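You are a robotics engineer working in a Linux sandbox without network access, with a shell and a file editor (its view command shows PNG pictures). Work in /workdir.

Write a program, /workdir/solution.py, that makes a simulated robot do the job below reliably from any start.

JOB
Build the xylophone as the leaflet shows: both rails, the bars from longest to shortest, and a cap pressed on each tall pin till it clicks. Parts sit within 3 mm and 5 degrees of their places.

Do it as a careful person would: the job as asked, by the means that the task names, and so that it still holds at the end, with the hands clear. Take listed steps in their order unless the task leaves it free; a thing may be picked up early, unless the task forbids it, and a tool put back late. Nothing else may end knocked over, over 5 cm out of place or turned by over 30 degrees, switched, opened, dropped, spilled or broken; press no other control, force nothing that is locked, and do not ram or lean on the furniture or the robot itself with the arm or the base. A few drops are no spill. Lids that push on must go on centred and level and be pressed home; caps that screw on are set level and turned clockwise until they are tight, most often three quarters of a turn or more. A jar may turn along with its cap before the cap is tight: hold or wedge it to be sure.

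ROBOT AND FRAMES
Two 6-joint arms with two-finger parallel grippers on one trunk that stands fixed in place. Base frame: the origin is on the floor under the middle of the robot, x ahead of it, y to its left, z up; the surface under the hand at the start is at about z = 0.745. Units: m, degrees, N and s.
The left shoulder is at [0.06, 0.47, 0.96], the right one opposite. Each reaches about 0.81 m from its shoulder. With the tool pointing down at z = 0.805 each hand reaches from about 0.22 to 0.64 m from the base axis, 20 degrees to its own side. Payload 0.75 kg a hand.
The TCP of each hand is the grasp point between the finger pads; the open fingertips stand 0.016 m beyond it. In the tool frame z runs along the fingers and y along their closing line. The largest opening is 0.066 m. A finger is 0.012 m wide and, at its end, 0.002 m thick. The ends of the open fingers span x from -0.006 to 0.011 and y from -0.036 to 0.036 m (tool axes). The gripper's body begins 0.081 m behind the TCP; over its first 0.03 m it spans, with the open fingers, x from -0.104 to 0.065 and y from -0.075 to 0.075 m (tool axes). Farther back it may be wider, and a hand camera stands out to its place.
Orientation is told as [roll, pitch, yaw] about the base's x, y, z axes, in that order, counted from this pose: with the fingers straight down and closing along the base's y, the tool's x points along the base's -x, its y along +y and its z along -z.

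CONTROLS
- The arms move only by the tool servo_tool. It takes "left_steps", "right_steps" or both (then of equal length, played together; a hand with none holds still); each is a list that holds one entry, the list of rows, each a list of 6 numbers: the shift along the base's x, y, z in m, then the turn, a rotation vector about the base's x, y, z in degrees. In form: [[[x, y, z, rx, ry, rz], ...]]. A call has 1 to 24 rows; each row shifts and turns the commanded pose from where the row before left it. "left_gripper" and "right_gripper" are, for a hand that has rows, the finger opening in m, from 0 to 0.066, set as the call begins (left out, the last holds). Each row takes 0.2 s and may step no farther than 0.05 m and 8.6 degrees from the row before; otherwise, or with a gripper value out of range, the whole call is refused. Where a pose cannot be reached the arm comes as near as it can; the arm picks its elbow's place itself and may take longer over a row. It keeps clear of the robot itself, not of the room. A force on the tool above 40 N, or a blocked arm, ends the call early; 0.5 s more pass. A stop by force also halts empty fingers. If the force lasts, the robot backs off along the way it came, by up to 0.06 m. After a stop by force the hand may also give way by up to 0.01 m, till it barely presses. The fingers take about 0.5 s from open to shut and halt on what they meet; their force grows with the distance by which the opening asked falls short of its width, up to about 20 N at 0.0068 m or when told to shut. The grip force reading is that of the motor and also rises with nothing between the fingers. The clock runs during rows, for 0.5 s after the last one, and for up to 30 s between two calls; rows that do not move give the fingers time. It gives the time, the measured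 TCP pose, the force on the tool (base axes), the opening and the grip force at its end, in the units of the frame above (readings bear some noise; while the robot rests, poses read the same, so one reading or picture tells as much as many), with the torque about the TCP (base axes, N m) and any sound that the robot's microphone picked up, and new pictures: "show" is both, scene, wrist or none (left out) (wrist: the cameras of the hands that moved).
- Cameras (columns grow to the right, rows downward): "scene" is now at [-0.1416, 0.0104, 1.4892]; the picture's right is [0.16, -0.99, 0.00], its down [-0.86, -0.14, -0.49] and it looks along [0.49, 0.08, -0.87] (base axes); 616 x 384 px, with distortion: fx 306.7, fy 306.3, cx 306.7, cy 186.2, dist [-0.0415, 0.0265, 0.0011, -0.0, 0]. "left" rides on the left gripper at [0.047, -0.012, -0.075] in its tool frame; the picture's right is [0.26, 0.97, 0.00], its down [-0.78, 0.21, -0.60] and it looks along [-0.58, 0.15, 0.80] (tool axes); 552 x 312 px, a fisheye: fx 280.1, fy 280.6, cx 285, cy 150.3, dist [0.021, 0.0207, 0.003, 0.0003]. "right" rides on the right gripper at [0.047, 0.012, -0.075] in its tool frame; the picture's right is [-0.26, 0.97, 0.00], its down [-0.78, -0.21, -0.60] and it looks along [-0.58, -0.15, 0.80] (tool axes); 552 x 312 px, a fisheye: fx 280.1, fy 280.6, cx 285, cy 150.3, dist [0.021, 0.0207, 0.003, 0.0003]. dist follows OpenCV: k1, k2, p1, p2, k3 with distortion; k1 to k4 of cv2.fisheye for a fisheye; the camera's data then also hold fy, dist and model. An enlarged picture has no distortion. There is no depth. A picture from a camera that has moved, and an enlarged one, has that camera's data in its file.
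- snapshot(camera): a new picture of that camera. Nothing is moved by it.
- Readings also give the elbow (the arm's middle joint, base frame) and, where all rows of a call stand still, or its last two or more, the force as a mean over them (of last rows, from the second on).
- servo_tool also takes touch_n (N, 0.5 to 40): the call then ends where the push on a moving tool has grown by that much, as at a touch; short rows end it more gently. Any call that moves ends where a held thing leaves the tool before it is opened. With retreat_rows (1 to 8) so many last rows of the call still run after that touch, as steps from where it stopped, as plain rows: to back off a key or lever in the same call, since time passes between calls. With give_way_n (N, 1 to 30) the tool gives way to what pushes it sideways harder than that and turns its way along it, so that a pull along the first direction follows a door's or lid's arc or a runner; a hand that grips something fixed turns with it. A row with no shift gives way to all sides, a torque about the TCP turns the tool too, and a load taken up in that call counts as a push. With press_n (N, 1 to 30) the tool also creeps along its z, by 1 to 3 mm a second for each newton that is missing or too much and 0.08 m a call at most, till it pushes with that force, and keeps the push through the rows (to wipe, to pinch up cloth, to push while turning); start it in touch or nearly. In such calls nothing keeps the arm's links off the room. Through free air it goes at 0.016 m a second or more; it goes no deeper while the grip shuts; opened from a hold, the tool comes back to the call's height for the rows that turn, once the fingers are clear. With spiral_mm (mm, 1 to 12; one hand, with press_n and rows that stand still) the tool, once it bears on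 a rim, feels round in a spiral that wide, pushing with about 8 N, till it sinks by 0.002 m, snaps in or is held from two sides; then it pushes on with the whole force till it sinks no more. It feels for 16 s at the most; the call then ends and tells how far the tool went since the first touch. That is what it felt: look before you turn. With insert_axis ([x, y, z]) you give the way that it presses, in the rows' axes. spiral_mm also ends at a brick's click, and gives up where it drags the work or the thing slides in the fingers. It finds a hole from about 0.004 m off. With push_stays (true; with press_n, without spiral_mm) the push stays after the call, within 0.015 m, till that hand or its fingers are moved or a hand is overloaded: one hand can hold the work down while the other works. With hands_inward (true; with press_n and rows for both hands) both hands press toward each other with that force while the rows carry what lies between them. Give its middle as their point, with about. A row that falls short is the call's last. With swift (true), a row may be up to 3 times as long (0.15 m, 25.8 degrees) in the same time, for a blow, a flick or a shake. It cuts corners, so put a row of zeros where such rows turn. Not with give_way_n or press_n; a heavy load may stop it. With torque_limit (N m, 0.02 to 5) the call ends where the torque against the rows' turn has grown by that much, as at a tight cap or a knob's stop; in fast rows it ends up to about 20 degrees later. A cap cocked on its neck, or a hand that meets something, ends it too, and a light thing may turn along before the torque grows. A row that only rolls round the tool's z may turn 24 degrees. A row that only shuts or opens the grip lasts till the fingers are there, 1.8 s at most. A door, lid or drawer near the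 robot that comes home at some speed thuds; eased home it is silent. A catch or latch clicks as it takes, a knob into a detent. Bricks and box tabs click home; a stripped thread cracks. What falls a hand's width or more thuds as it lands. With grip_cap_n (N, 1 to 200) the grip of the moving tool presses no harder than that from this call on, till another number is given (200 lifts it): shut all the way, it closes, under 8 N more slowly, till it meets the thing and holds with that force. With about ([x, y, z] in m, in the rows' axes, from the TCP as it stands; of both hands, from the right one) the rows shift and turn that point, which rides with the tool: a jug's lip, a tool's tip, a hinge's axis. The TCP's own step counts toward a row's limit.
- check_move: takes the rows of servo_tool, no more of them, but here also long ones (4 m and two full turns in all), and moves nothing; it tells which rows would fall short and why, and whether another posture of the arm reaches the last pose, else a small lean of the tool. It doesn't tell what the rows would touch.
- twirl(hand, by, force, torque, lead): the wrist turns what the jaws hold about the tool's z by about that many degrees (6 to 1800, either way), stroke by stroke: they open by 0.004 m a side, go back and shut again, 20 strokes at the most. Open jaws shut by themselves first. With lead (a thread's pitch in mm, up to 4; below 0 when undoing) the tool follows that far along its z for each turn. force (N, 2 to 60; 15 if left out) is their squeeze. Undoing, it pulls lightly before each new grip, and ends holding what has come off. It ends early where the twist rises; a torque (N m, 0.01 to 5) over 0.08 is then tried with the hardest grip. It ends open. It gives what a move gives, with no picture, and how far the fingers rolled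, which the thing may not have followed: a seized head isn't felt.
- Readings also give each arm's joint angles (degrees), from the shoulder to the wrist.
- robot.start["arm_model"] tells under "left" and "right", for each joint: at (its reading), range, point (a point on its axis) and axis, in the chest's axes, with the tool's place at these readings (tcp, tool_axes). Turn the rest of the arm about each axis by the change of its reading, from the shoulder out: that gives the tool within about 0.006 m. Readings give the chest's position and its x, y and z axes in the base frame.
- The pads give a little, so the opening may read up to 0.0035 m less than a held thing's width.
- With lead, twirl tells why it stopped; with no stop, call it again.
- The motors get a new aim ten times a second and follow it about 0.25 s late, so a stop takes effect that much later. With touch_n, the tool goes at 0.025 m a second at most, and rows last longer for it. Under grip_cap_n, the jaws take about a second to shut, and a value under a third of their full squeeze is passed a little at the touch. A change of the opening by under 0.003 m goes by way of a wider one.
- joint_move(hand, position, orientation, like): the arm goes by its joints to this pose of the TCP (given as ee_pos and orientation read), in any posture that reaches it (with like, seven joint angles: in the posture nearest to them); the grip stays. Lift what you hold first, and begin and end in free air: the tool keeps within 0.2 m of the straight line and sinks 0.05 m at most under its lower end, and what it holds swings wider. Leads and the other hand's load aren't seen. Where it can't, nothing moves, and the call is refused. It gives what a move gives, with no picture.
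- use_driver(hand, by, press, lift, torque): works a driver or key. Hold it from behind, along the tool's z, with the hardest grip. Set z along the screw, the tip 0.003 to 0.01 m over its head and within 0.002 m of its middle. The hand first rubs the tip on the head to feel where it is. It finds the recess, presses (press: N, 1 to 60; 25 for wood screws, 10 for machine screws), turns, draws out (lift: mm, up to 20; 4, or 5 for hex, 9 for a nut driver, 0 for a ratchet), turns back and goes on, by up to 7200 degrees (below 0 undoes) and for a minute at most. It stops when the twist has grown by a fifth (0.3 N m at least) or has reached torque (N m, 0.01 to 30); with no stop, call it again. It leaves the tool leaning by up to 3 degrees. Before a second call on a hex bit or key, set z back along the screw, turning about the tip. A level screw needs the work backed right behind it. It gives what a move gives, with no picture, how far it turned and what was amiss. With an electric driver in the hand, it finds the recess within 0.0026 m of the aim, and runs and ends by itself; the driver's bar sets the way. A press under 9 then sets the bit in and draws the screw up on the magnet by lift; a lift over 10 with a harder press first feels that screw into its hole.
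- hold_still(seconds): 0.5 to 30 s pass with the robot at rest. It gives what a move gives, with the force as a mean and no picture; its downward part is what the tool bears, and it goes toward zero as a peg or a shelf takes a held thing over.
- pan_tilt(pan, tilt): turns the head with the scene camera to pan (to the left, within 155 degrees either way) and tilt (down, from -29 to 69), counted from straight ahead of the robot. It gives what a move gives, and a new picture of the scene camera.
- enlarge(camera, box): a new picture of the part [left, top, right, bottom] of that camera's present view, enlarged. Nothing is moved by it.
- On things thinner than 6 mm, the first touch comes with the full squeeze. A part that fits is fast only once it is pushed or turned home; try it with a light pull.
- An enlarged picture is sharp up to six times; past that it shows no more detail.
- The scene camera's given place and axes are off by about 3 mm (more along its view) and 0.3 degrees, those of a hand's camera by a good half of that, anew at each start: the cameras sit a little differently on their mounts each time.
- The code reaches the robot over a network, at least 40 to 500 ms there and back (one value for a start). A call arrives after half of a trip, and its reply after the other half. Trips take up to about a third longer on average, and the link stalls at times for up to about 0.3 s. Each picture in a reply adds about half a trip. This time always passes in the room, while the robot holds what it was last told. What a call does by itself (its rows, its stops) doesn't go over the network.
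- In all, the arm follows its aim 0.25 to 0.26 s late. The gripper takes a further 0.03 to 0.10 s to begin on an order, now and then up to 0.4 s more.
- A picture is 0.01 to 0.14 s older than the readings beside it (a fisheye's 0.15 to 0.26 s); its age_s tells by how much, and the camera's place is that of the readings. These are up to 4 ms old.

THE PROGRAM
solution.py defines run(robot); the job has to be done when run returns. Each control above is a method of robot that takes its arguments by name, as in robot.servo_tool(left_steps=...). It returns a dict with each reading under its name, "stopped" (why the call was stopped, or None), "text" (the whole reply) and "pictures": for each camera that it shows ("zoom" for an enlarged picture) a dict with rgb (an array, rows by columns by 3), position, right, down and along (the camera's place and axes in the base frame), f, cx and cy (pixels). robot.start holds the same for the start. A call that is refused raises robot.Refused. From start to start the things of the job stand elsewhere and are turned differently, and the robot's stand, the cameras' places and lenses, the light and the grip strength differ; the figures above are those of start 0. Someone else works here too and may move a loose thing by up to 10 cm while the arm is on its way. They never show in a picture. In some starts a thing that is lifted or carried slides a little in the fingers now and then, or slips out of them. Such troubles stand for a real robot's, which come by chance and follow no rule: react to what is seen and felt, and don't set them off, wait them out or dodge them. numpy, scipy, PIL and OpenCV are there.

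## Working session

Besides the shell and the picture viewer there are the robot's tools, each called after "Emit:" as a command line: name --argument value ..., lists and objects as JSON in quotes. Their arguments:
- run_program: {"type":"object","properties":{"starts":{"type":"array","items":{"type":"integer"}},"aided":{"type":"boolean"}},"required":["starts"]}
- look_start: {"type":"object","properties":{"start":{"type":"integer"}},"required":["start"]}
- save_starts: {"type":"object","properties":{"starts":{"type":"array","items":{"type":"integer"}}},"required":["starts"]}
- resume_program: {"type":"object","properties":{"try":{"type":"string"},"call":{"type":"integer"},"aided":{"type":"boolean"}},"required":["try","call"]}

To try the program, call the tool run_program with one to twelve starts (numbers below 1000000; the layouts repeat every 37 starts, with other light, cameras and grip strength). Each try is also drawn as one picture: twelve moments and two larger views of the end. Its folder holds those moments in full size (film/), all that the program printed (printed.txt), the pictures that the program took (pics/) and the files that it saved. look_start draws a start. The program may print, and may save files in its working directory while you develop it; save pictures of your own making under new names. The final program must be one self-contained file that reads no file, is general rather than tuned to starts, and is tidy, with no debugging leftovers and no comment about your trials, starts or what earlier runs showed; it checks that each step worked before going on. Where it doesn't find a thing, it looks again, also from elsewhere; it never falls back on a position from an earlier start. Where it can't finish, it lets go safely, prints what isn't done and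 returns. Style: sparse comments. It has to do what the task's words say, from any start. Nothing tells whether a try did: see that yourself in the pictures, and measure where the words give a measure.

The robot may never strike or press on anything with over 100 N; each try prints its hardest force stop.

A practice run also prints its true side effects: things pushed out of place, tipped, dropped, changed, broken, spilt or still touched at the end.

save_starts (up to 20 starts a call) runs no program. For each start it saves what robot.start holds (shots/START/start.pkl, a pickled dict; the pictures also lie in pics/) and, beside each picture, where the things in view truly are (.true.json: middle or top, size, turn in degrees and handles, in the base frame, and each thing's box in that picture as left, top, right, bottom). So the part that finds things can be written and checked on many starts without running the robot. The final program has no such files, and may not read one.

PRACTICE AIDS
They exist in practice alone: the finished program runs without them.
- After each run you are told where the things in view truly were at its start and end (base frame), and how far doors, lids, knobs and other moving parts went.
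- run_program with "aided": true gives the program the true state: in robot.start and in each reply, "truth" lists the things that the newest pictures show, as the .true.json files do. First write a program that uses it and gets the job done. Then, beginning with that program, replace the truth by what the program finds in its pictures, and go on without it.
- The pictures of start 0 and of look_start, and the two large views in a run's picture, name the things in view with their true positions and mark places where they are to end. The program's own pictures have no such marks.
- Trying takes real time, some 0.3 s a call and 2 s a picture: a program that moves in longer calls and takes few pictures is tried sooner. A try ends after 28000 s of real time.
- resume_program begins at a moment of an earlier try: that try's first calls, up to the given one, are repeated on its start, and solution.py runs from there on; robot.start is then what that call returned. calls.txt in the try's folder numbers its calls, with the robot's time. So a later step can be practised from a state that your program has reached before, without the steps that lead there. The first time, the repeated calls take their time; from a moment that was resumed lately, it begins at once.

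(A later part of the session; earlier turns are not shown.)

Emit:
run_program --starts '[47,38,40,42,43,48,76,78,81,82,87,91]'

```text
start 47: the program ran to its end; ended at 1294 s after 761 calls; force stops 26, the hardest at 40 N; side effects: none; picture: runs/033_start47/film.png
truly, at the start (base frame, m): xylophone base middle [0.523, 0.063, 0.772], turned -90.0 degrees; walnut pin rail middle [0.289, 0.191, 0.776], turned 90.0 degrees; maple pin rail middle [0.406, 0.062, 0.771], turned -90.0 degrees; longest padauk bar middle [0.582, 0.363, 0.762], turned -90.0 degrees; second padauk bar middle [0.468, 0.359, 0.762], turned -90.0 degrees; third padauk bar middle [0.528, 0.406, 0.762], turned -83.0 degrees; fourth padauk bar middle [0.387, 0.378, 0.762], turned 119.0 degrees; fifth padauk bar middle [0.526, -0.223, 0.762], turned -90.0 degrees; sixth padauk bar middle [0.292, -0.112, 0.762], turned -79.0 degrees; seventh padauk bar middle [0.588, -0.246, 0.762], turned 109.0 degrees; shortest padauk bar middle [0.469, -0.212, 0.762], turned -90.0 degrees; pin cap middle [0.362, 0.113, 0.763], turned 60.0 degrees; pin cap middle [0.396, 0.503, 0.752], turned -75.0 degrees; pin cap middle [0.663, 0.437, 0.752], turned 23.0 degrees; pin cap middle [0.325, 0.209, 0.763], turned 115.0 degrees; pin cap middle [0.307, -0.345, 0.752], turned 1.0 degrees
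truly, at the end (base frame, m): xylophone base middle [0.522, 0.063, 0.772], turned -90.0 degrees; walnut pin rail middle [0.48, 0.062, 0.794], turned -87.0 degrees; maple pin rail middle [0.563, 0.063, 0.789], turned -93.0 degrees; longest padauk bar middle [0.521, 0.209, 0.8], turned 0.0 degrees; second padauk bar middle [0.521, 0.168, 0.8], turned -180.0 degrees; third padauk bar middle [0.521, 0.125, 0.8], turned -180.0 degrees; fourth padauk bar middle [0.521, 0.084, 0.8], turned 180.0 degrees; fifth padauk bar middle [0.521, 0.042, 0.8], turned -180.0 degrees; sixth padauk bar middle [0.521, -0.001, 0.8], turned -180.0 degrees; seventh padauk bar middle [0.522, -0.043, 0.8], turned 0.0 degrees; shortest padauk bar middle [0.521, -0.085, 0.8], turned 180.0 degrees; pin cap middle [0.481, 0.041, 0.813], turned 59.0 degrees; pin cap middle [0.475, 0.167, 0.813], turned -34.0 degrees; pin cap middle [0.477, 0.125, 0.813], turned -114.0 degrees; pin cap middle [0.479, 0.083, 0.813], turned -155.0 degrees; pin cap middle [0.472, 0.209, 0.813], turned -179.0 degrees
Looking again: test drop
Looking again: test drop
Looking again: bar 3 does not go onto its pins
Looking again: test drop
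The xylophone is built.

start 38: the program ran to its end; ended at 1382 s after 835 calls; force stops 0; side effects: none; picture: runs/033_start38/film.png
truly, at the start (base frame, m): xylophone base middle [0.585, 0.13, 0.772], turned -90.0 degrees; walnut pin rail middle [0.419, 0.101, 0.776], turned -86.0 degrees; maple pin rail middle [0.324, 0.131, 0.754], turned -89.0 degrees; longest padauk bar middle [0.665, 0.426, 0.762], turned 77.0 degrees; second padauk bar middle [0.531, 0.426, 0.762], turned -90.0 degrees; third padauk bar middle [0.588, 0.423, 0.762], turned -90.0 degrees; fourth padauk bar middle [0.44, 0.542, 0.76], turned 122.0 degrees; fifth padauk bar middle [0.599, -0.173, 0.762], turned 97.0 degrees; sixth padauk bar middle [0.474, -0.152, 0.762], turned -90.0 degrees; seventh padauk bar middle [0.652, -0.169, 0.762], turned -94.0 degrees; shortest padauk bar middle [0.531, -0.144, 0.762], turned -90.0 degrees; pin cap middle [0.433, 0.309, 0.763], turned 11.0 degrees; pin cap middle [0.367, 0.529, 0.763], turned 28.0 degrees; pin cap middle [0.527, 0.549, 0.752], turned 84.0 degrees; pin cap middle [0.515, -0.291, 0.752], turned 47.0 degrees; pin cap middle [0.423, -0.194, 0.763], turned -26.0 degrees
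truly, at the end (base frame, m): xylophone base middle [0.584, 0.129, 0.772], turned -90.0 degrees; walnut pin rail middle [0.542, 0.13, 0.794], turned -87.0 degrees; maple pin rail middle [0.625, 0.129, 0.789], turned 87.0 degrees; longest padauk bar middle [0.584, 0.276, 0.8], turned -180.0 degrees; second padauk bar middle [0.584, 0.234, 0.8], turned 0.0 degrees; third padauk bar middle [0.584, 0.193, 0.8], turned 180.0 degrees; fourth padauk bar middle [0.584, 0.15, 0.8], turned 179.0 degrees; fifth padauk bar middle [0.584, 0.108, 0.8], turned 179.0 degrees; sixth padauk bar middle [0.583, 0.065, 0.8], turned -1.0 degrees; seventh padauk bar middle [0.583, 0.024, 0.8], turned -180.0 degrees; shortest padauk bar middle [0.583, -0.017, 0.8], turned 180.0 degrees; pin cap middle [0.541, 0.151, 0.813], turned -54.0 degrees; pin cap middle [0.539, 0.193, 0.813], turned 21.0 degrees; pin cap middle [0.537, 0.235, 0.813], turned -60.0 degrees; pin cap middle [0.549, -0.017, 0.813], turned 145.0 degrees; pin cap middle [0.547, 0.025, 0.813], turned 105.0 degrees
Looking again: the fingers are stopped on their way down
Looking again: test drop
Looking again: bar 3 is not where it was
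Looking again: test drop
Looking again: test drop
Looking again: test drop
Looking again: a cap is not where it was
The xylophone is built.

start 40: the program ran to its end; ended at 1222 s after 656 calls; force stops 0; side effects: none; picture: runs/033_start40/film.png
truly, at the start (base frame, m): xylophone base middle [0.592, 0.022, 0.772], turned -91.0 degrees; walnut pin rail middle [0.422, 0.025, 0.776], turned -91.0 degrees; maple pin rail middle [0.475, 0.024, 0.771], turned -91.0 degrees; longest padauk bar middle [0.378, 0.38, 0.762], turned -109.0 degrees; second padauk bar middle [0.543, 0.32, 0.762], turned -91.0 degrees; third padauk bar middle [0.598, 0.363, 0.762], turned 88.0 degrees; fourth padauk bar middle [0.485, 0.313, 0.762], turned -91.0 degrees; fifth padauk bar middle [0.376, -0.354, 0.762], turned 104.0 degrees; sixth padauk bar middle [0.585, -0.388, 0.759], turned -11.0 degrees; seventh padauk bar middle [0.717, -0.258, 0.759], turned 17.0 degrees; shortest padauk bar middle [0.523, -0.271, 0.762], turned 118.0 degrees; pin cap middle [0.339, -0.045, 0.752], turned 1.0 degrees; pin cap middle [0.506, 0.414, 0.763], turned 164.0 degrees; pin cap middle [0.699, 0.284, 0.763], turned 27.0 degrees; pin cap middle [0.376, 0.112, 0.763], turned 21.0 degrees; pin cap middle [0.445, -0.256, 0.763], turned 97.0 degrees
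truly, at the end (base frame, m): xylophone base middle [0.572, 0.027, 0.772], turned -86.0 degrees; walnut pin rail middle [0.53, 0.024, 0.794], turned -83.0 degrees; maple pin rail middle [0.614, 0.029, 0.789], turned -89.0 degrees; longest padauk bar middle [0.562, 0.172, 0.8], turned 4.0 degrees; second padauk bar middle [0.565, 0.131, 0.8], turned 4.0 degrees; third padauk bar middle [0.567, 0.089, 0.8], turned -176.0 degrees; fourth padauk bar middle [0.57, 0.047, 0.8], turned 4.0 degrees; fifth padauk bar middle [0.573, 0.005, 0.8], turned 4.0 degrees; sixth padauk bar middle [0.576, -0.036, 0.8], turned 4.0 degrees; seventh padauk bar middle [0.579, -0.079, 0.8], turned 4.0 degrees; shortest padauk bar middle [0.582, -0.12, 0.8], turned -176.0 degrees; pin cap middle [0.538, -0.039, 0.813], turned -125.0 degrees; pin cap middle [0.518, 0.128, 0.813], turned 166.0 degrees; pin cap middle [0.523, 0.086, 0.813], turned -29.0 degrees; pin cap middle [0.528, 0.045, 0.813], turned 29.0 degrees; pin cap middle [0.543, -0.081, 0.813], turned 21.0 degrees
Looking again: bar 1 is not seen in the fingers
Looking again: the part slipped out of the fingers
Looking again: the fingers are stopped on their way down
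Looking again: test drop
The xylophone is built.

start 42: the program ran to its end; ended at 982 s after 640 calls; force stops 0; side effects: none; picture: runs/033_start42/film.png
truly, at the start (base frame, m): xylophone base middle [0.535, -0.02, 0.772], turned -90.0 degrees; walnut pin rail middle [0.365, -0.02, 0.776], turned -90.0 degrees; maple pin rail middle [0.418, -0.02, 0.771], turned -90.0 degrees; longest padauk bar middle [0.632, 0.372, 0.762], turned -78.0 degrees; second padauk bar middle [0.481, 0.276, 0.762], turned -90.0 degrees; third padauk bar middle [0.474, 0.407, 0.757], turned 14.0 degrees; fourth padauk bar middle [0.327, 0.248, 0.762], turned -94.0 degrees; fifth padauk bar middle [0.538, -0.305, 0.762], turned -90.0 degrees; sixth padauk bar middle [0.427, -0.332, 0.762], turned -176.0 degrees; seventh padauk bar middle [0.654, -0.337, 0.76], turned 136.0 degrees; shortest padauk bar middle [0.36, -0.44, 0.759], turned -141.0 degrees; pin cap middle [0.326, -0.069, 0.763], turned -138.0 degrees; pin cap middle [0.289, 0.039, 0.752], turned -94.0 degrees; pin cap middle [0.437, 0.332, 0.763], turned 159.0 degrees; pin cap middle [0.408, 0.279, 0.763], turned -50.0 degrees; pin cap middle [0.502, -0.26, 0.763], turned 32.0 degrees
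truly, at the end (base frame, m): xylophone base middle [0.534, -0.021, 0.772], turned -90.0 degrees; walnut pin rail middle [0.492, -0.02, 0.794], turned -88.0 degrees; maple pin rail middle [0.575, -0.021, 0.789], turned -93.0 degrees; longest padauk bar middle [0.534, 0.126, 0.8], turned 179.0 degrees; second padauk bar middle [0.534, 0.084, 0.8], turned -1.0 degrees; third padauk bar middle [0.534, 0.042, 0.8], turned 179.0 degrees; fourth padauk bar middle [0.534, 0.0, 0.8], turned -1.0 degrees; fifth padauk bar middle [0.533, -0.042, 0.8], turned -1.0 degrees; sixth padauk bar middle [0.533, -0.084, 0.8], turned 0.0 degrees; seventh padauk bar middle [0.533, -0.126, 0.8], turned 179.0 degrees; shortest padauk bar middle [0.532, -0.168, 0.8], turned 0.0 degrees; pin cap middle [0.491, 0.001, 0.813], turned -151.0 degrees; pin cap middle [0.489, 0.043, 0.813], turned 53.0 degrees; pin cap middle [0.486, 0.127, 0.813], turned 160.0 degrees; pin cap middle [0.487, 0.085, 0.813], turned -51.0 degrees; pin cap middle [0.496, -0.125, 0.813], turned 59.0 degrees
Looking again: test drop
Looking again: test drop
The xylophone is built.

start 43: the program ran to its end; ended at 1819 s after 770 calls; force stops 0; side effects: xy bar7 on the floor; picture: runs/033_start43/film.png
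truly, at the start (base frame, m): xylophone base middle [0.534, 0.004, 0.772], turned -92.0 degrees; walnut pin rail middle [0.364, 0.01, 0.776], turned -92.0 degrees; maple pin rail middle [0.417, 0.008, 0.771], turned -92.0 degrees; longest padauk bar middle [0.604, 0.302, 0.762], turned -92.0 degrees; second padauk bar middle [0.49, 0.302, 0.762], turned -92.0 degrees; third padauk bar middle [0.549, 0.36, 0.762], turned -93.0 degrees; fourth padauk bar middle [0.433, 0.296, 0.762], turned -92.0 degrees; fifth padauk bar middle [0.536, -0.297, 0.762], turned 158.0 degrees; sixth padauk bar middle [0.296, -0.33, 0.762], turned -79.0 degrees; seventh padauk bar middle [0.65, -0.318, 0.756], turned -100.0 degrees; shortest padauk bar middle [0.465, -0.402, 0.758], turned -2.0 degrees; pin cap middle [0.289, 0.074, 0.752], turned 90.0 degrees; pin cap middle [0.405, 0.445, 0.752], turned -98.0 degrees; pin cap middle [0.332, 0.365, 0.763], turned 147.0 degrees; pin cap middle [0.315, 0.034, 0.763], turned -70.0 degrees; pin cap middle [0.282, -0.195, 0.752], turned -4.0 degrees
truly, at the end (base frame, m): xylophone base middle [0.534, 0.003, 0.772], turned -92.0 degrees; walnut pin rail middle [0.492, 0.005, 0.794], turned -89.0 degrees; maple pin rail middle [0.575, 0.002, 0.789], turned -95.0 degrees; longest padauk bar middle [0.539, 0.151, 0.8], turned 178.0 degrees; second padauk bar middle [0.538, 0.108, 0.8], turned -2.0 degrees; third padauk bar middle [0.536, 0.066, 0.8], turned -2.0 degrees; fourth padauk bar middle [0.535, 0.024, 0.8], turned 178.0 degrees; fifth padauk bar middle [0.533, -0.017, 0.8], turned 178.0 degrees; sixth padauk bar middle [0.532, -0.059, 0.8], turned 178.0 degrees; seventh padauk bar middle [0.53, -0.101, 0.8], turned 178.0 degrees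; shortest padauk bar middle [0.143, -0.435, 0.006], turned -53.0 degrees; pin cap middle [0.289, 0.074, 0.752], turned 90.0 degrees; pin cap middle [0.405, 0.445, 0.752], turned -98.0 degrees; pin cap middle [0.332, 0.365, 0.763], turned 147.0 degrees; pin cap middle [0.315, 0.034, 0.763], turned -70.0 degrees; pin cap middle [0.282, -0.195, 0.752], turned -4.0 degrees
Looking again: test drop
Looking again: test drop
Looking again: test drop
Looking again: test drop
Looking again: test drop
Looking again: test drop
Looking again: the next part is not found or not in reach
Looking again: the next part is not found or not in reach
Looking again: the next part is not found or not in reach
Looking again: the next part is not found or not in reach
Looking again: the next part is not found or not in reach
Looking again: the next part is not found or not in reach
Looking again: the next part is not found or not in reach
Not fitted: bar 8, 8 of the caps

start 48: the program ran to its end; ended at 1275 s after 399 calls; force stops 0; side effects: none; picture: runs/033_start48/film.png
truly, at the start (base frame, m): xylophone base middle [0.555, -0.026, 0.772], turned -96.0 degrees; walnut pin rail middle [0.365, -0.02, 0.776], turned -90.0 degrees; maple pin rail middle [0.418, -0.02, 0.771], turned -90.0 degrees; longest padauk bar middle [0.292, 0.228, 0.758], turned 90.0 degrees; second padauk bar middle [0.481, 0.276, 0.762], turned -90.0 degrees; third padauk bar middle [0.551, 0.308, 0.762], turned 87.0 degrees; fourth padauk bar middle [0.357, 0.261, 0.762], turned 89.0 degrees; fifth padauk bar middle [0.538, -0.305, 0.762], turned -90.0 degrees; sixth padauk bar middle [0.457, -0.445, 0.751], turned -3.0 degrees; seventh padauk bar middle [0.584, -0.335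, 0.762], turned -84.0 degrees; shortest padauk bar middle [0.426, -0.264, 0.762], turned 92.0 degrees; pin cap middle [0.306, -0.013, 0.763], turned -41.0 degrees; pin cap middle [0.479, 0.429, 0.752], turned -148.0 degrees; pin cap middle [0.382, 0.377, 0.763], turned -14.0 degrees; pin cap middle [0.611, 0.292, 0.763], turned -105.0 degrees; pin cap middle [0.336, -0.314, 0.763], turned -83.0 degrees
truly, at the end (base frame, m): xylophone base middle [0.555, -0.026, 0.772], turned -96.0 degrees; walnut pin rail middle [0.365, -0.02, 0.776], turned -90.0 degrees; maple pin rail middle [0.618, -0.035, 0.783], turned -99.0 degrees; longest padauk bar middle [0.292, 0.228, 0.758], turned 90.0 degrees; second padauk bar middle [0.481, 0.276, 0.762], turned -90.0 degrees; third padauk bar middle [0.551, 0.308, 0.762], turned 87.0 degrees; fourth padauk bar middle [0.357, 0.261, 0.762], turned 89.0 degrees; fifth padauk bar middle [0.538, -0.305, 0.762], turned -90.0 degrees; sixth padauk bar middle [0.457, -0.445, 0.751], turned -3.0 degrees; seventh padauk bar middle [0.584, -0.335, 0.762], turned -84.0 degrees; shortest padauk bar middle [0.426, -0.264, 0.762], turned 92.0 degrees; pin cap middle [0.306, -0.013, 0.763], turned -41.0 degrees; pin cap middle [0.382, 0.377, 0.763], turned -14.0 degrees; pin cap middle [0.611, 0.292, 0.763], turned -105.0 degrees; pin cap middle [0.336, -0.314, 0.763], turned -83.0 degrees; pin cap middle [0.334, -0.267, 0.763], turned 1.0 degrees
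Looking again: test drop
Looking again: the next part is not found or not in reach
Looking again: the next part is not found or not in reach
Looking again: the next part is not found or not in reach
Looking again: the next part is not found or not in reach
Looking again: the next part is not found or not in reach
Looking again: the next part is not found or not in reach
Looking again: the next part is not found or not in reach
Not fitted: the maple rail, the walnut rail, bar 1, bar 2, bar 3, bar 4, bar 5, bar 6, bar 7, bar 8, 8 of the caps

start 76: the program ran to its end; ended at 1428 s after 800 calls; force stops 0; side effects: none; picture: runs/033_start76/film.png
truly, at the start (base frame, m): xylophone base middle [0.542, -0.016, 0.772], turned -91.0 degrees; walnut pin rail middle [0.372, -0.014, 0.776], turned -91.0 degrees; maple pin rail middle [0.424, -0.045, 0.771], turned 84.0 degrees; longest padauk bar middle [0.605, 0.283, 0.762], turned -91.0 degrees; second padauk bar middle [0.491, 0.281, 0.762], turned -91.0 degrees; third padauk bar middle [0.548, 0.276, 0.762], turned -91.0 degrees; fourth padauk bar middle [0.422, 0.388, 0.762], turned 97.0 degrees; fifth padauk bar middle [0.579, -0.399, 0.762], turned -178.0 degrees; sixth padauk bar middle [0.426, -0.311, 0.762], turned -85.0 degrees; seventh padauk bar middle [0.676, -0.306, 0.758], turned -151.0 degrees; shortest padauk bar middle [0.382, -0.433, 0.758], turned -161.0 degrees; pin cap middle [0.311, 0.14, 0.763], turned 76.0 degrees; pin cap middle [0.359, 0.213, 0.763], turned 140.0 degrees; pin cap middle [0.286, 0.284, 0.752], turned -163.0 degrees; pin cap middle [0.341, 0.343, 0.763], turned -95.0 degrees; pin cap middle [0.296, -0.352, 0.752], turned 90.0 degrees
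truly, at the end (base frame, m): xylophone base middle [0.542, -0.016, 0.772], turned -91.0 degrees; walnut pin rail middle [0.5, -0.015, 0.794], turned -88.0 degrees; maple pin rail middle [0.583, -0.016, 0.789], turned 87.0 degrees; longest padauk bar middle [0.543, 0.132, 0.8], turned -1.0 degrees; second padauk bar middle [0.542, 0.09, 0.8], turned 0.0 degrees; third padauk bar middle [0.543, 0.048, 0.8], turned 0.0 degrees; fourth padauk bar middle [0.542, 0.005, 0.8], turned -1.0 degrees; fifth padauk bar middle [0.541, -0.035, 0.8], turned 179.0 degrees; sixth padauk bar middle [0.541, -0.078, 0.8], turned 179.0 degrees; seventh padauk bar middle [0.54, -0.12, 0.8], turned -1.0 degrees; shortest padauk bar middle [0.54, -0.162, 0.8], turned 179.0 degrees; pin cap middle [0.499, 0.006, 0.813], turned 55.0 degrees; pin cap middle [0.498, 0.048, 0.813], turned -81.0 degrees; pin cap middle [0.496, 0.09, 0.813], turned -6.0 degrees; pin cap middle [0.494, 0.132, 0.813], turned 75.0 degrees; pin cap middle [0.505, -0.162, 0.813], turned 116.0 degrees
Looking again: test drop
Looking again: test drop
Looking again: test drop
Looking again: test drop
Looking again: test drop
Looking again: test drop
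Looking again: a cap is not where it was
Looking again: a cap is not where it was
Looking again: a cap is not where it was
The xylophone is built.

start 78: the program ran to its end; ended at 1280 s after 753 calls; force stops 0; side effects: none; picture: runs/033_start78/film.png
truly, at the start (base frame, m): xylophone base middle [0.535, -0.02, 0.772], turned -90.0 degrees; walnut pin rail middle [0.365, -0.02, 0.776], turned -90.0 degrees; maple pin rail middle [0.418, -0.02, 0.771], turned -90.0 degrees; longest padauk bar middle [0.62, 0.303, 0.762], turned 103.0 degrees; second padauk bar middle [0.481, 0.276, 0.762], turned -90.0 degrees; third padauk bar middle [0.538, 0.273, 0.762], turned -90.0 degrees; fourth padauk bar middle [0.424, 0.269, 0.762], turned -90.0 degrees; fifth padauk bar middle [0.69, -0.306, 0.757], turned -41.0 degrees; sixth padauk bar middle [0.491, -0.306, 0.762], turned -27.0 degrees; seventh padauk bar middle [0.595, -0.298, 0.762], turned -90.0 degrees; shortest padauk bar middle [0.348, -0.369, 0.762], turned -130.0 degrees; pin cap middle [0.311, -0.046, 0.763], turned -18.0 degrees; pin cap middle [0.515, 0.388, 0.752], turned -69.0 degrees; pin cap middle [0.323, 0.328, 0.763], turned -92.0 degrees; pin cap middle [0.445, 0.402, 0.752], turned 80.0 degrees; pin cap middle [0.292, 0.041, 0.752], turned -92.0 degrees
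truly, at the end (base frame, m): xylophone base middle [0.535, -0.02, 0.772], turned -90.0 degrees; walnut pin rail middle [0.493, -0.02, 0.794], turned -87.0 degrees; maple pin rail middle [0.576, -0.02, 0.789], turned 87.0 degrees; longest padauk bar middle [0.534, 0.127, 0.8], turned 180.0 degrees; second padauk bar middle [0.534, 0.085, 0.8], turned 1.0 degrees; third padauk bar middle [0.534, 0.043, 0.8], turned 1.0 degrees; fourth padauk bar middle [0.534, 0.001, 0.8], turned -1.0 degrees; fifth padauk bar middle [0.534, -0.041, 0.8], turned 0.0 degrees; sixth padauk bar middle [0.534, -0.083, 0.8], turned 0.0 degrees; seventh padauk bar middle [0.534, -0.126, 0.8], turned -180.0 degrees; shortest padauk bar middle [0.534, -0.168, 0.8], turned 0.0 degrees; pin cap middle [0.494, -0.041, 0.813], turned -108.0 degrees; pin cap middle [0.487, 0.085, 0.813], turned 52.0 degrees; pin cap middle [0.49, 0.043, 0.813], turned -162.0 degrees; pin cap middle [0.485, 0.127, 0.813], turned 32.0 degrees; pin cap middle [0.5, -0.167, 0.813], turned 146.0 degrees
Looking again: test drop
Looking again: test drop
Looking again: test drop
Looking again: test drop
Looking again: test drop
Looking again: test drop
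Looking again: test drop
The xylophone is built.

start 81: the program ran to its end; ended at 1322 s after 750 calls; force stops 0; side effects: none; picture: runs/033_start81/film.png
truly, at the start (base frame, m): xylophone base middle [0.531, 0.005, 0.772], turned -89.0 degrees; walnut pin rail middle [0.361, 0.001, 0.776], turned -89.0 degrees; maple pin rail middle [0.414, 0.002, 0.771], turned -89.0 degrees; longest padauk bar middle [0.56, 0.252, 0.762], turned 4.0 degrees; second padauk bar middle [0.489, 0.381, 0.762], turned -75.0 degrees; third padauk bar middle [0.355, 0.404, 0.762], turned -100.0 degrees; fourth padauk bar middle [0.413, 0.291, 0.762], turned -89.0 degrees; fifth padauk bar middle [0.535, -0.336, 0.762], turned -91.0 degrees; sixth padauk bar middle [0.426, -0.28, 0.762], turned -89.0 degrees; seventh padauk bar middle [0.597, -0.272, 0.762], turned -89.0 degrees; shortest padauk bar middle [0.294, -0.314, 0.757], turned -89.0 degrees; pin cap middle [0.625, 0.074, 0.763], turned -36.0 degrees; pin cap middle [0.314, -0.036, 0.763], turned 32.0 degrees; pin cap middle [0.29, 0.449, 0.752], turned -42.0 degrees; pin cap middle [0.278, 0.34, 0.752], turned -21.0 degrees; pin cap middle [0.484, -0.361, 0.763], turned -96.0 degrees
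truly, at the end (base frame, m): xylophone base middle [0.53, 0.004, 0.772], turned -89.0 degrees; walnut pin rail middle [0.489, 0.002, 0.794], turned -86.0 degrees; maple pin rail middle [0.572, 0.004, 0.789], turned -91.0 degrees; longest padauk bar middle [0.527, 0.15, 0.8], turned -178.0 degrees; second padauk bar middle [0.527, 0.108, 0.8], turned -178.0 degrees; third padauk bar middle [0.528, 0.066, 0.8], turned 2.0 degrees; fourth padauk bar middle [0.529, 0.025, 0.8], turned -178.0 degrees; fifth padauk bar middle [0.53, -0.018, 0.8], turned -178.0 degrees; sixth padauk bar middle [0.531, -0.06, 0.8], turned -178.0 degrees; seventh padauk bar middle [0.532, -0.102, 0.8], turned -178.0 degrees; shortest padauk bar middle [0.533, -0.143, 0.8], turned 1.0 degrees; pin cap middle [0.478, 0.149, 0.813], turned -5.0 degrees; pin cap middle [0.484, 0.065, 0.813], turned 171.0 degrees; pin cap middle [0.487, 0.023, 0.813], turned 46.0 degrees; pin cap middle [0.481, 0.107, 0.813], turned 110.0 degrees; pin cap middle [0.493, -0.06, 0.813], turned -146.0 degrees
Looking again: test drop
Looking again: test drop
Looking again: test drop
Looking again: test drop
Looking again: test drop
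The xylophone is built.

start 82: the program ran to its end; ended at 1188 s after 669 calls; force stops 0; side effects: none; picture: runs/033_start82/film.png
truly, at the start (base frame, m): xylophone base middle [0.535, 0.03, 0.772], turned -90.0 degrees; walnut pin rail middle [0.349, 0.038, 0.776], turned 90.0 degrees; maple pin rail middle [0.418, 0.03, 0.771], turned -90.0 degrees; longest padauk bar middle [0.595, 0.33, 0.762], turned -90.0 degrees; second padauk bar middle [0.428, 0.448, 0.757], turned 8.0 degrees; third padauk bar middle [0.538, 0.323, 0.762], turned -90.0 degrees; fourth padauk bar middle [0.424, 0.319, 0.762], turned -90.0 degrees; fifth padauk bar middle [0.545, -0.353, 0.762], turned 3.0 degrees; sixth padauk bar middle [0.367, -0.213, 0.762], turned 76.0 degrees; seventh padauk bar middle [0.546, -0.224, 0.762], turned -162.0 degrees; shortest padauk bar middle [0.296, -0.247, 0.761], turned -98.0 degrees; pin cap middle [0.479, 0.246, 0.763], turned 97.0 degrees; pin cap middle [0.317, 0.018, 0.763], turned -72.0 degrees; pin cap middle [0.285, 0.23, 0.752], turned -118.0 degrees; pin cap middle [0.315, 0.29, 0.763], turned -106.0 degrees; pin cap middle [0.655, -0.237, 0.752], turned 165.0 degrees
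truly, at the end (base frame, m): xylophone base middle [0.534, 0.03, 0.772], turned -90.0 degrees; walnut pin rail middle [0.493, 0.03, 0.794], turned 93.0 degrees; maple pin rail middle [0.575, 0.029, 0.789], turned -93.0 degrees; longest padauk bar middle [0.534, 0.177, 0.8], turned 0.0 degrees; second padauk bar middle [0.533, 0.135, 0.8], turned 180.0 degrees; third padauk bar middle [0.533, 0.093, 0.8], turned 179.0 degrees; fourth padauk bar middle [0.533, 0.051, 0.8], turned -180.0 degrees; fifth padauk bar middle [0.535, 0.009, 0.8], turned -1.0 degrees; sixth padauk bar middle [0.533, -0.033, 0.8], turned 178.0 degrees; seventh padauk bar middle [0.534, -0.075, 0.8], turned 179.0 degrees; shortest padauk bar middle [0.534, -0.117, 0.8], turned -1.0 degrees; pin cap middle [0.488, 0.135, 0.813], turned 137.0 degrees; pin cap middle [0.494, 0.009, 0.813], turned -121.0 degrees; pin cap middle [0.49, 0.093, 0.813], turned 91.0 degrees; pin cap middle [0.486, 0.177, 0.813], turned 4.0 degrees; pin cap middle [0.498, -0.075, 0.813], turned -87.0 degrees
Looking again: test drop
Looking again: test drop
Looking again: test drop
Looking again: a cap does not click home
The xylophone is built.

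start 87: the program ran to its end; ended at 993 s after 638 calls; force stops 0; side effects: none; picture: runs/033_start87/film.png
truly, at the start (base frame, m): xylophone base middle [0.485, 0.08, 0.772], turned -90.0 degrees; walnut pin rail middle [0.315, 0.08, 0.776], turned -90.0 degrees; maple pin rail middle [0.368, 0.08, 0.771], turned -90.0 degrees; longest padauk bar middle [0.545, 0.38, 0.762], turned -90.0 degrees; second padauk bar middle [0.431, 0.376, 0.762], turned -90.0 degrees; third padauk bar middle [0.587, 0.303, 0.762], turned 89.0 degrees; fourth padauk bar middle [0.297, 0.437, 0.762], turned -89.0 degrees; fifth padauk bar middle [0.665, -0.249, 0.751], turned -112.0 degrees; sixth padauk bar middle [0.374, -0.202, 0.762], turned -90.0 degrees; seventh padauk bar middle [0.48, -0.202, 0.762], turned 24.0 degrees; shortest padauk bar middle [0.462, -0.306, 0.762], turned -175.0 degrees; pin cap middle [0.282, 0.139, 0.763], turned -127.0 degrees; pin cap middle [0.39, 0.489, 0.752], turned 83.0 degrees; pin cap middle [0.323, 0.312, 0.763], turned -41.0 degrees; pin cap middle [0.611, 0.423, 0.752], turned -100.0 degrees; pin cap middle [0.296, -0.298, 0.763], turned -78.0 degrees
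truly, at the end (base frame, m): xylophone base middle [0.485, 0.08, 0.772], turned -90.0 degrees; walnut pin rail middle [0.443, 0.08, 0.794], turned 93.0 degrees; maple pin rail middle [0.526, 0.08, 0.789], turned -93.0 degrees; longest padauk bar middle [0.484, 0.227, 0.8], turned 0.0 degrees; second padauk bar middle [0.484, 0.185, 0.8], turned 0.0 degrees; third padauk bar middle [0.485, 0.142, 0.8], turned 0.0 degrees; fourth padauk bar middle [0.485, 0.101, 0.8], turned 0.0 degrees; fifth padauk bar middle [0.484, 0.059, 0.8], turned 0.0 degrees; sixth padauk bar middle [0.485, 0.017, 0.8], turned -179.0 degrees; seventh padauk bar middle [0.485, -0.025, 0.8], turned 1.0 degrees; shortest padauk bar middle [0.485, -0.067, 0.8], turned -180.0 degrees; pin cap middle [0.444, 0.059, 0.813], turned -127.0 degrees; pin cap middle [0.438, 0.185, 0.813], turned 52.0 degrees; pin cap middle [0.442, 0.101, 0.813], turned -30.0 degrees; pin cap middle [0.44, 0.143, 0.813], turned -120.0 degrees; pin cap middle [0.449, -0.025, 0.813], turned -77.0 degrees
Looking again: test drop
Looking again: test drop
Looking again: test drop
Looking again: test drop
The xylophone is built.

start 91: the program ran to its end; ended at 699 s after 407 calls; force stops 0; side effects: none; picture: runs/033_start91/film.png
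truly, at the start (base frame, m): xylophone base middle [0.535, -0.02, 0.772], turned -90.0 degrees; walnut pin rail middle [0.365, -0.02, 0.776], turned -90.0 degrees; maple pin rail middle [0.418, -0.02, 0.771], turned -90.0 degrees; longest padauk bar middle [0.602, 0.323, 0.762], turned 92.0 degrees; second padauk bar middle [0.481, 0.276, 0.762], turned -90.0 degrees; third padauk bar middle [0.294, 0.388, 0.758], turned -99.0 degrees; fourth padauk bar middle [0.424, 0.269, 0.762], turned -90.0 degrees; fifth padauk bar middle [0.538, -0.305, 0.762], turned -90.0 degrees; sixth padauk bar middle [0.424, -0.302, 0.762], turned -90.0 degrees; seventh padauk bar middle [0.382, -0.434, 0.759], turned -165.0 degrees; shortest padauk bar middle [0.481, -0.294, 0.762], turned -90.0 degrees; pin cap middle [0.67, 0.12, 0.752], turned 37.0 degrees; pin cap middle [0.291, 0.126, 0.752], turned 51.0 degrees; pin cap middle [0.331, 0.242, 0.763], turned 165.0 degrees; pin cap middle [0.48, 0.406, 0.752], turned -161.0 degrees; pin cap middle [0.517, -0.412, 0.763], turned 46.0 degrees
truly, at the end (base frame, m): xylophone base middle [0.534, -0.021, 0.772], turned -90.0 degrees; walnut pin rail middle [0.492, -0.02, 0.794], turned -88.0 degrees; maple pin rail middle [0.575, -0.021, 0.789], turned -93.0 degrees; longest padauk bar middle [0.534, 0.126, 0.8], turned 180.0 degrees; second padauk bar middle [0.534, 0.084, 0.8], turned 0.0 degrees; third padauk bar middle [0.294, 0.388, 0.758], turned -99.0 degrees; fourth padauk bar middle [0.424, 0.269, 0.762], turned -90.0 degrees; fifth padauk bar middle [0.538, -0.305, 0.762], turned -90.0 degrees; sixth padauk bar middle [0.424, -0.302, 0.762], turned -90.0 degrees; seventh padauk bar middle [0.382, -0.434, 0.758],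 turned -165.0 degrees; shortest padauk bar middle [0.481, -0.294, 0.762], turned -90.0 degrees; pin cap middle [0.32, 0.033, 0.763], turned -115.0 degrees; pin cap middle [0.291, 0.126, 0.752], turned 51.0 degrees; pin cap middle [0.331, 0.242, 0.763], turned 165.0 degrees; pin cap middle [0.517, -0.412, 0.763], turned 46.0 degrees; pin cap middle [0.309, -0.302, 0.763], turned -84.0 degrees
Looking again: test drop
Looking again: test drop
Looking again: test drop
Looking again: test drop
Looking again: the left arm does not get there
Looking again: the left arm does not get there
Looking again: the left arm does not get there
Looking again: the left arm does not get there
Looking again: the left arm does not get there
Looking again: the left arm does not get there
Looking again: the left arm does not get there
While drawing back: the left arm does not get there
While drawing back: the left arm does not get there
While drawing back: the left arm does not get there
While drawing back: the left arm does not get there
Not fitted: bar 3, bar 4, bar 5, bar 6, bar 7, bar 8, 8 of the caps
```

```bash
cd /workdir; ls; wc -l src/*; ls runs | tail -30
```

```text
__pycache__
exp
lay.py
lay2.py
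mk.sh
mont.py
pics
runs
shots
solution.py
src
start0
    93 src/a_geom.py
    96 src/b_parts.py
   246 src/c_vision.py
   218 src/d_arm.py
   140 src/e_world.py
   417 src/f_survey.py
   247 src/g_plan.py
   641 src/h_job.py
    82 src/z_debug.py
  2180 total
031_start10
031_start11
031_start13
031_start17
031_start2
031_start4
031_start7
031_start8
032_start15
032_start16
032_start37
032_start39
032_start41
032_start44
032_start45
032_start47
032_start50
032_start54
033_start38
033_start40
033_start42
033_start43
033_start47
033_start48
033_start76
033_start78
033_start81
033_start82
033_start87
033_start91
```

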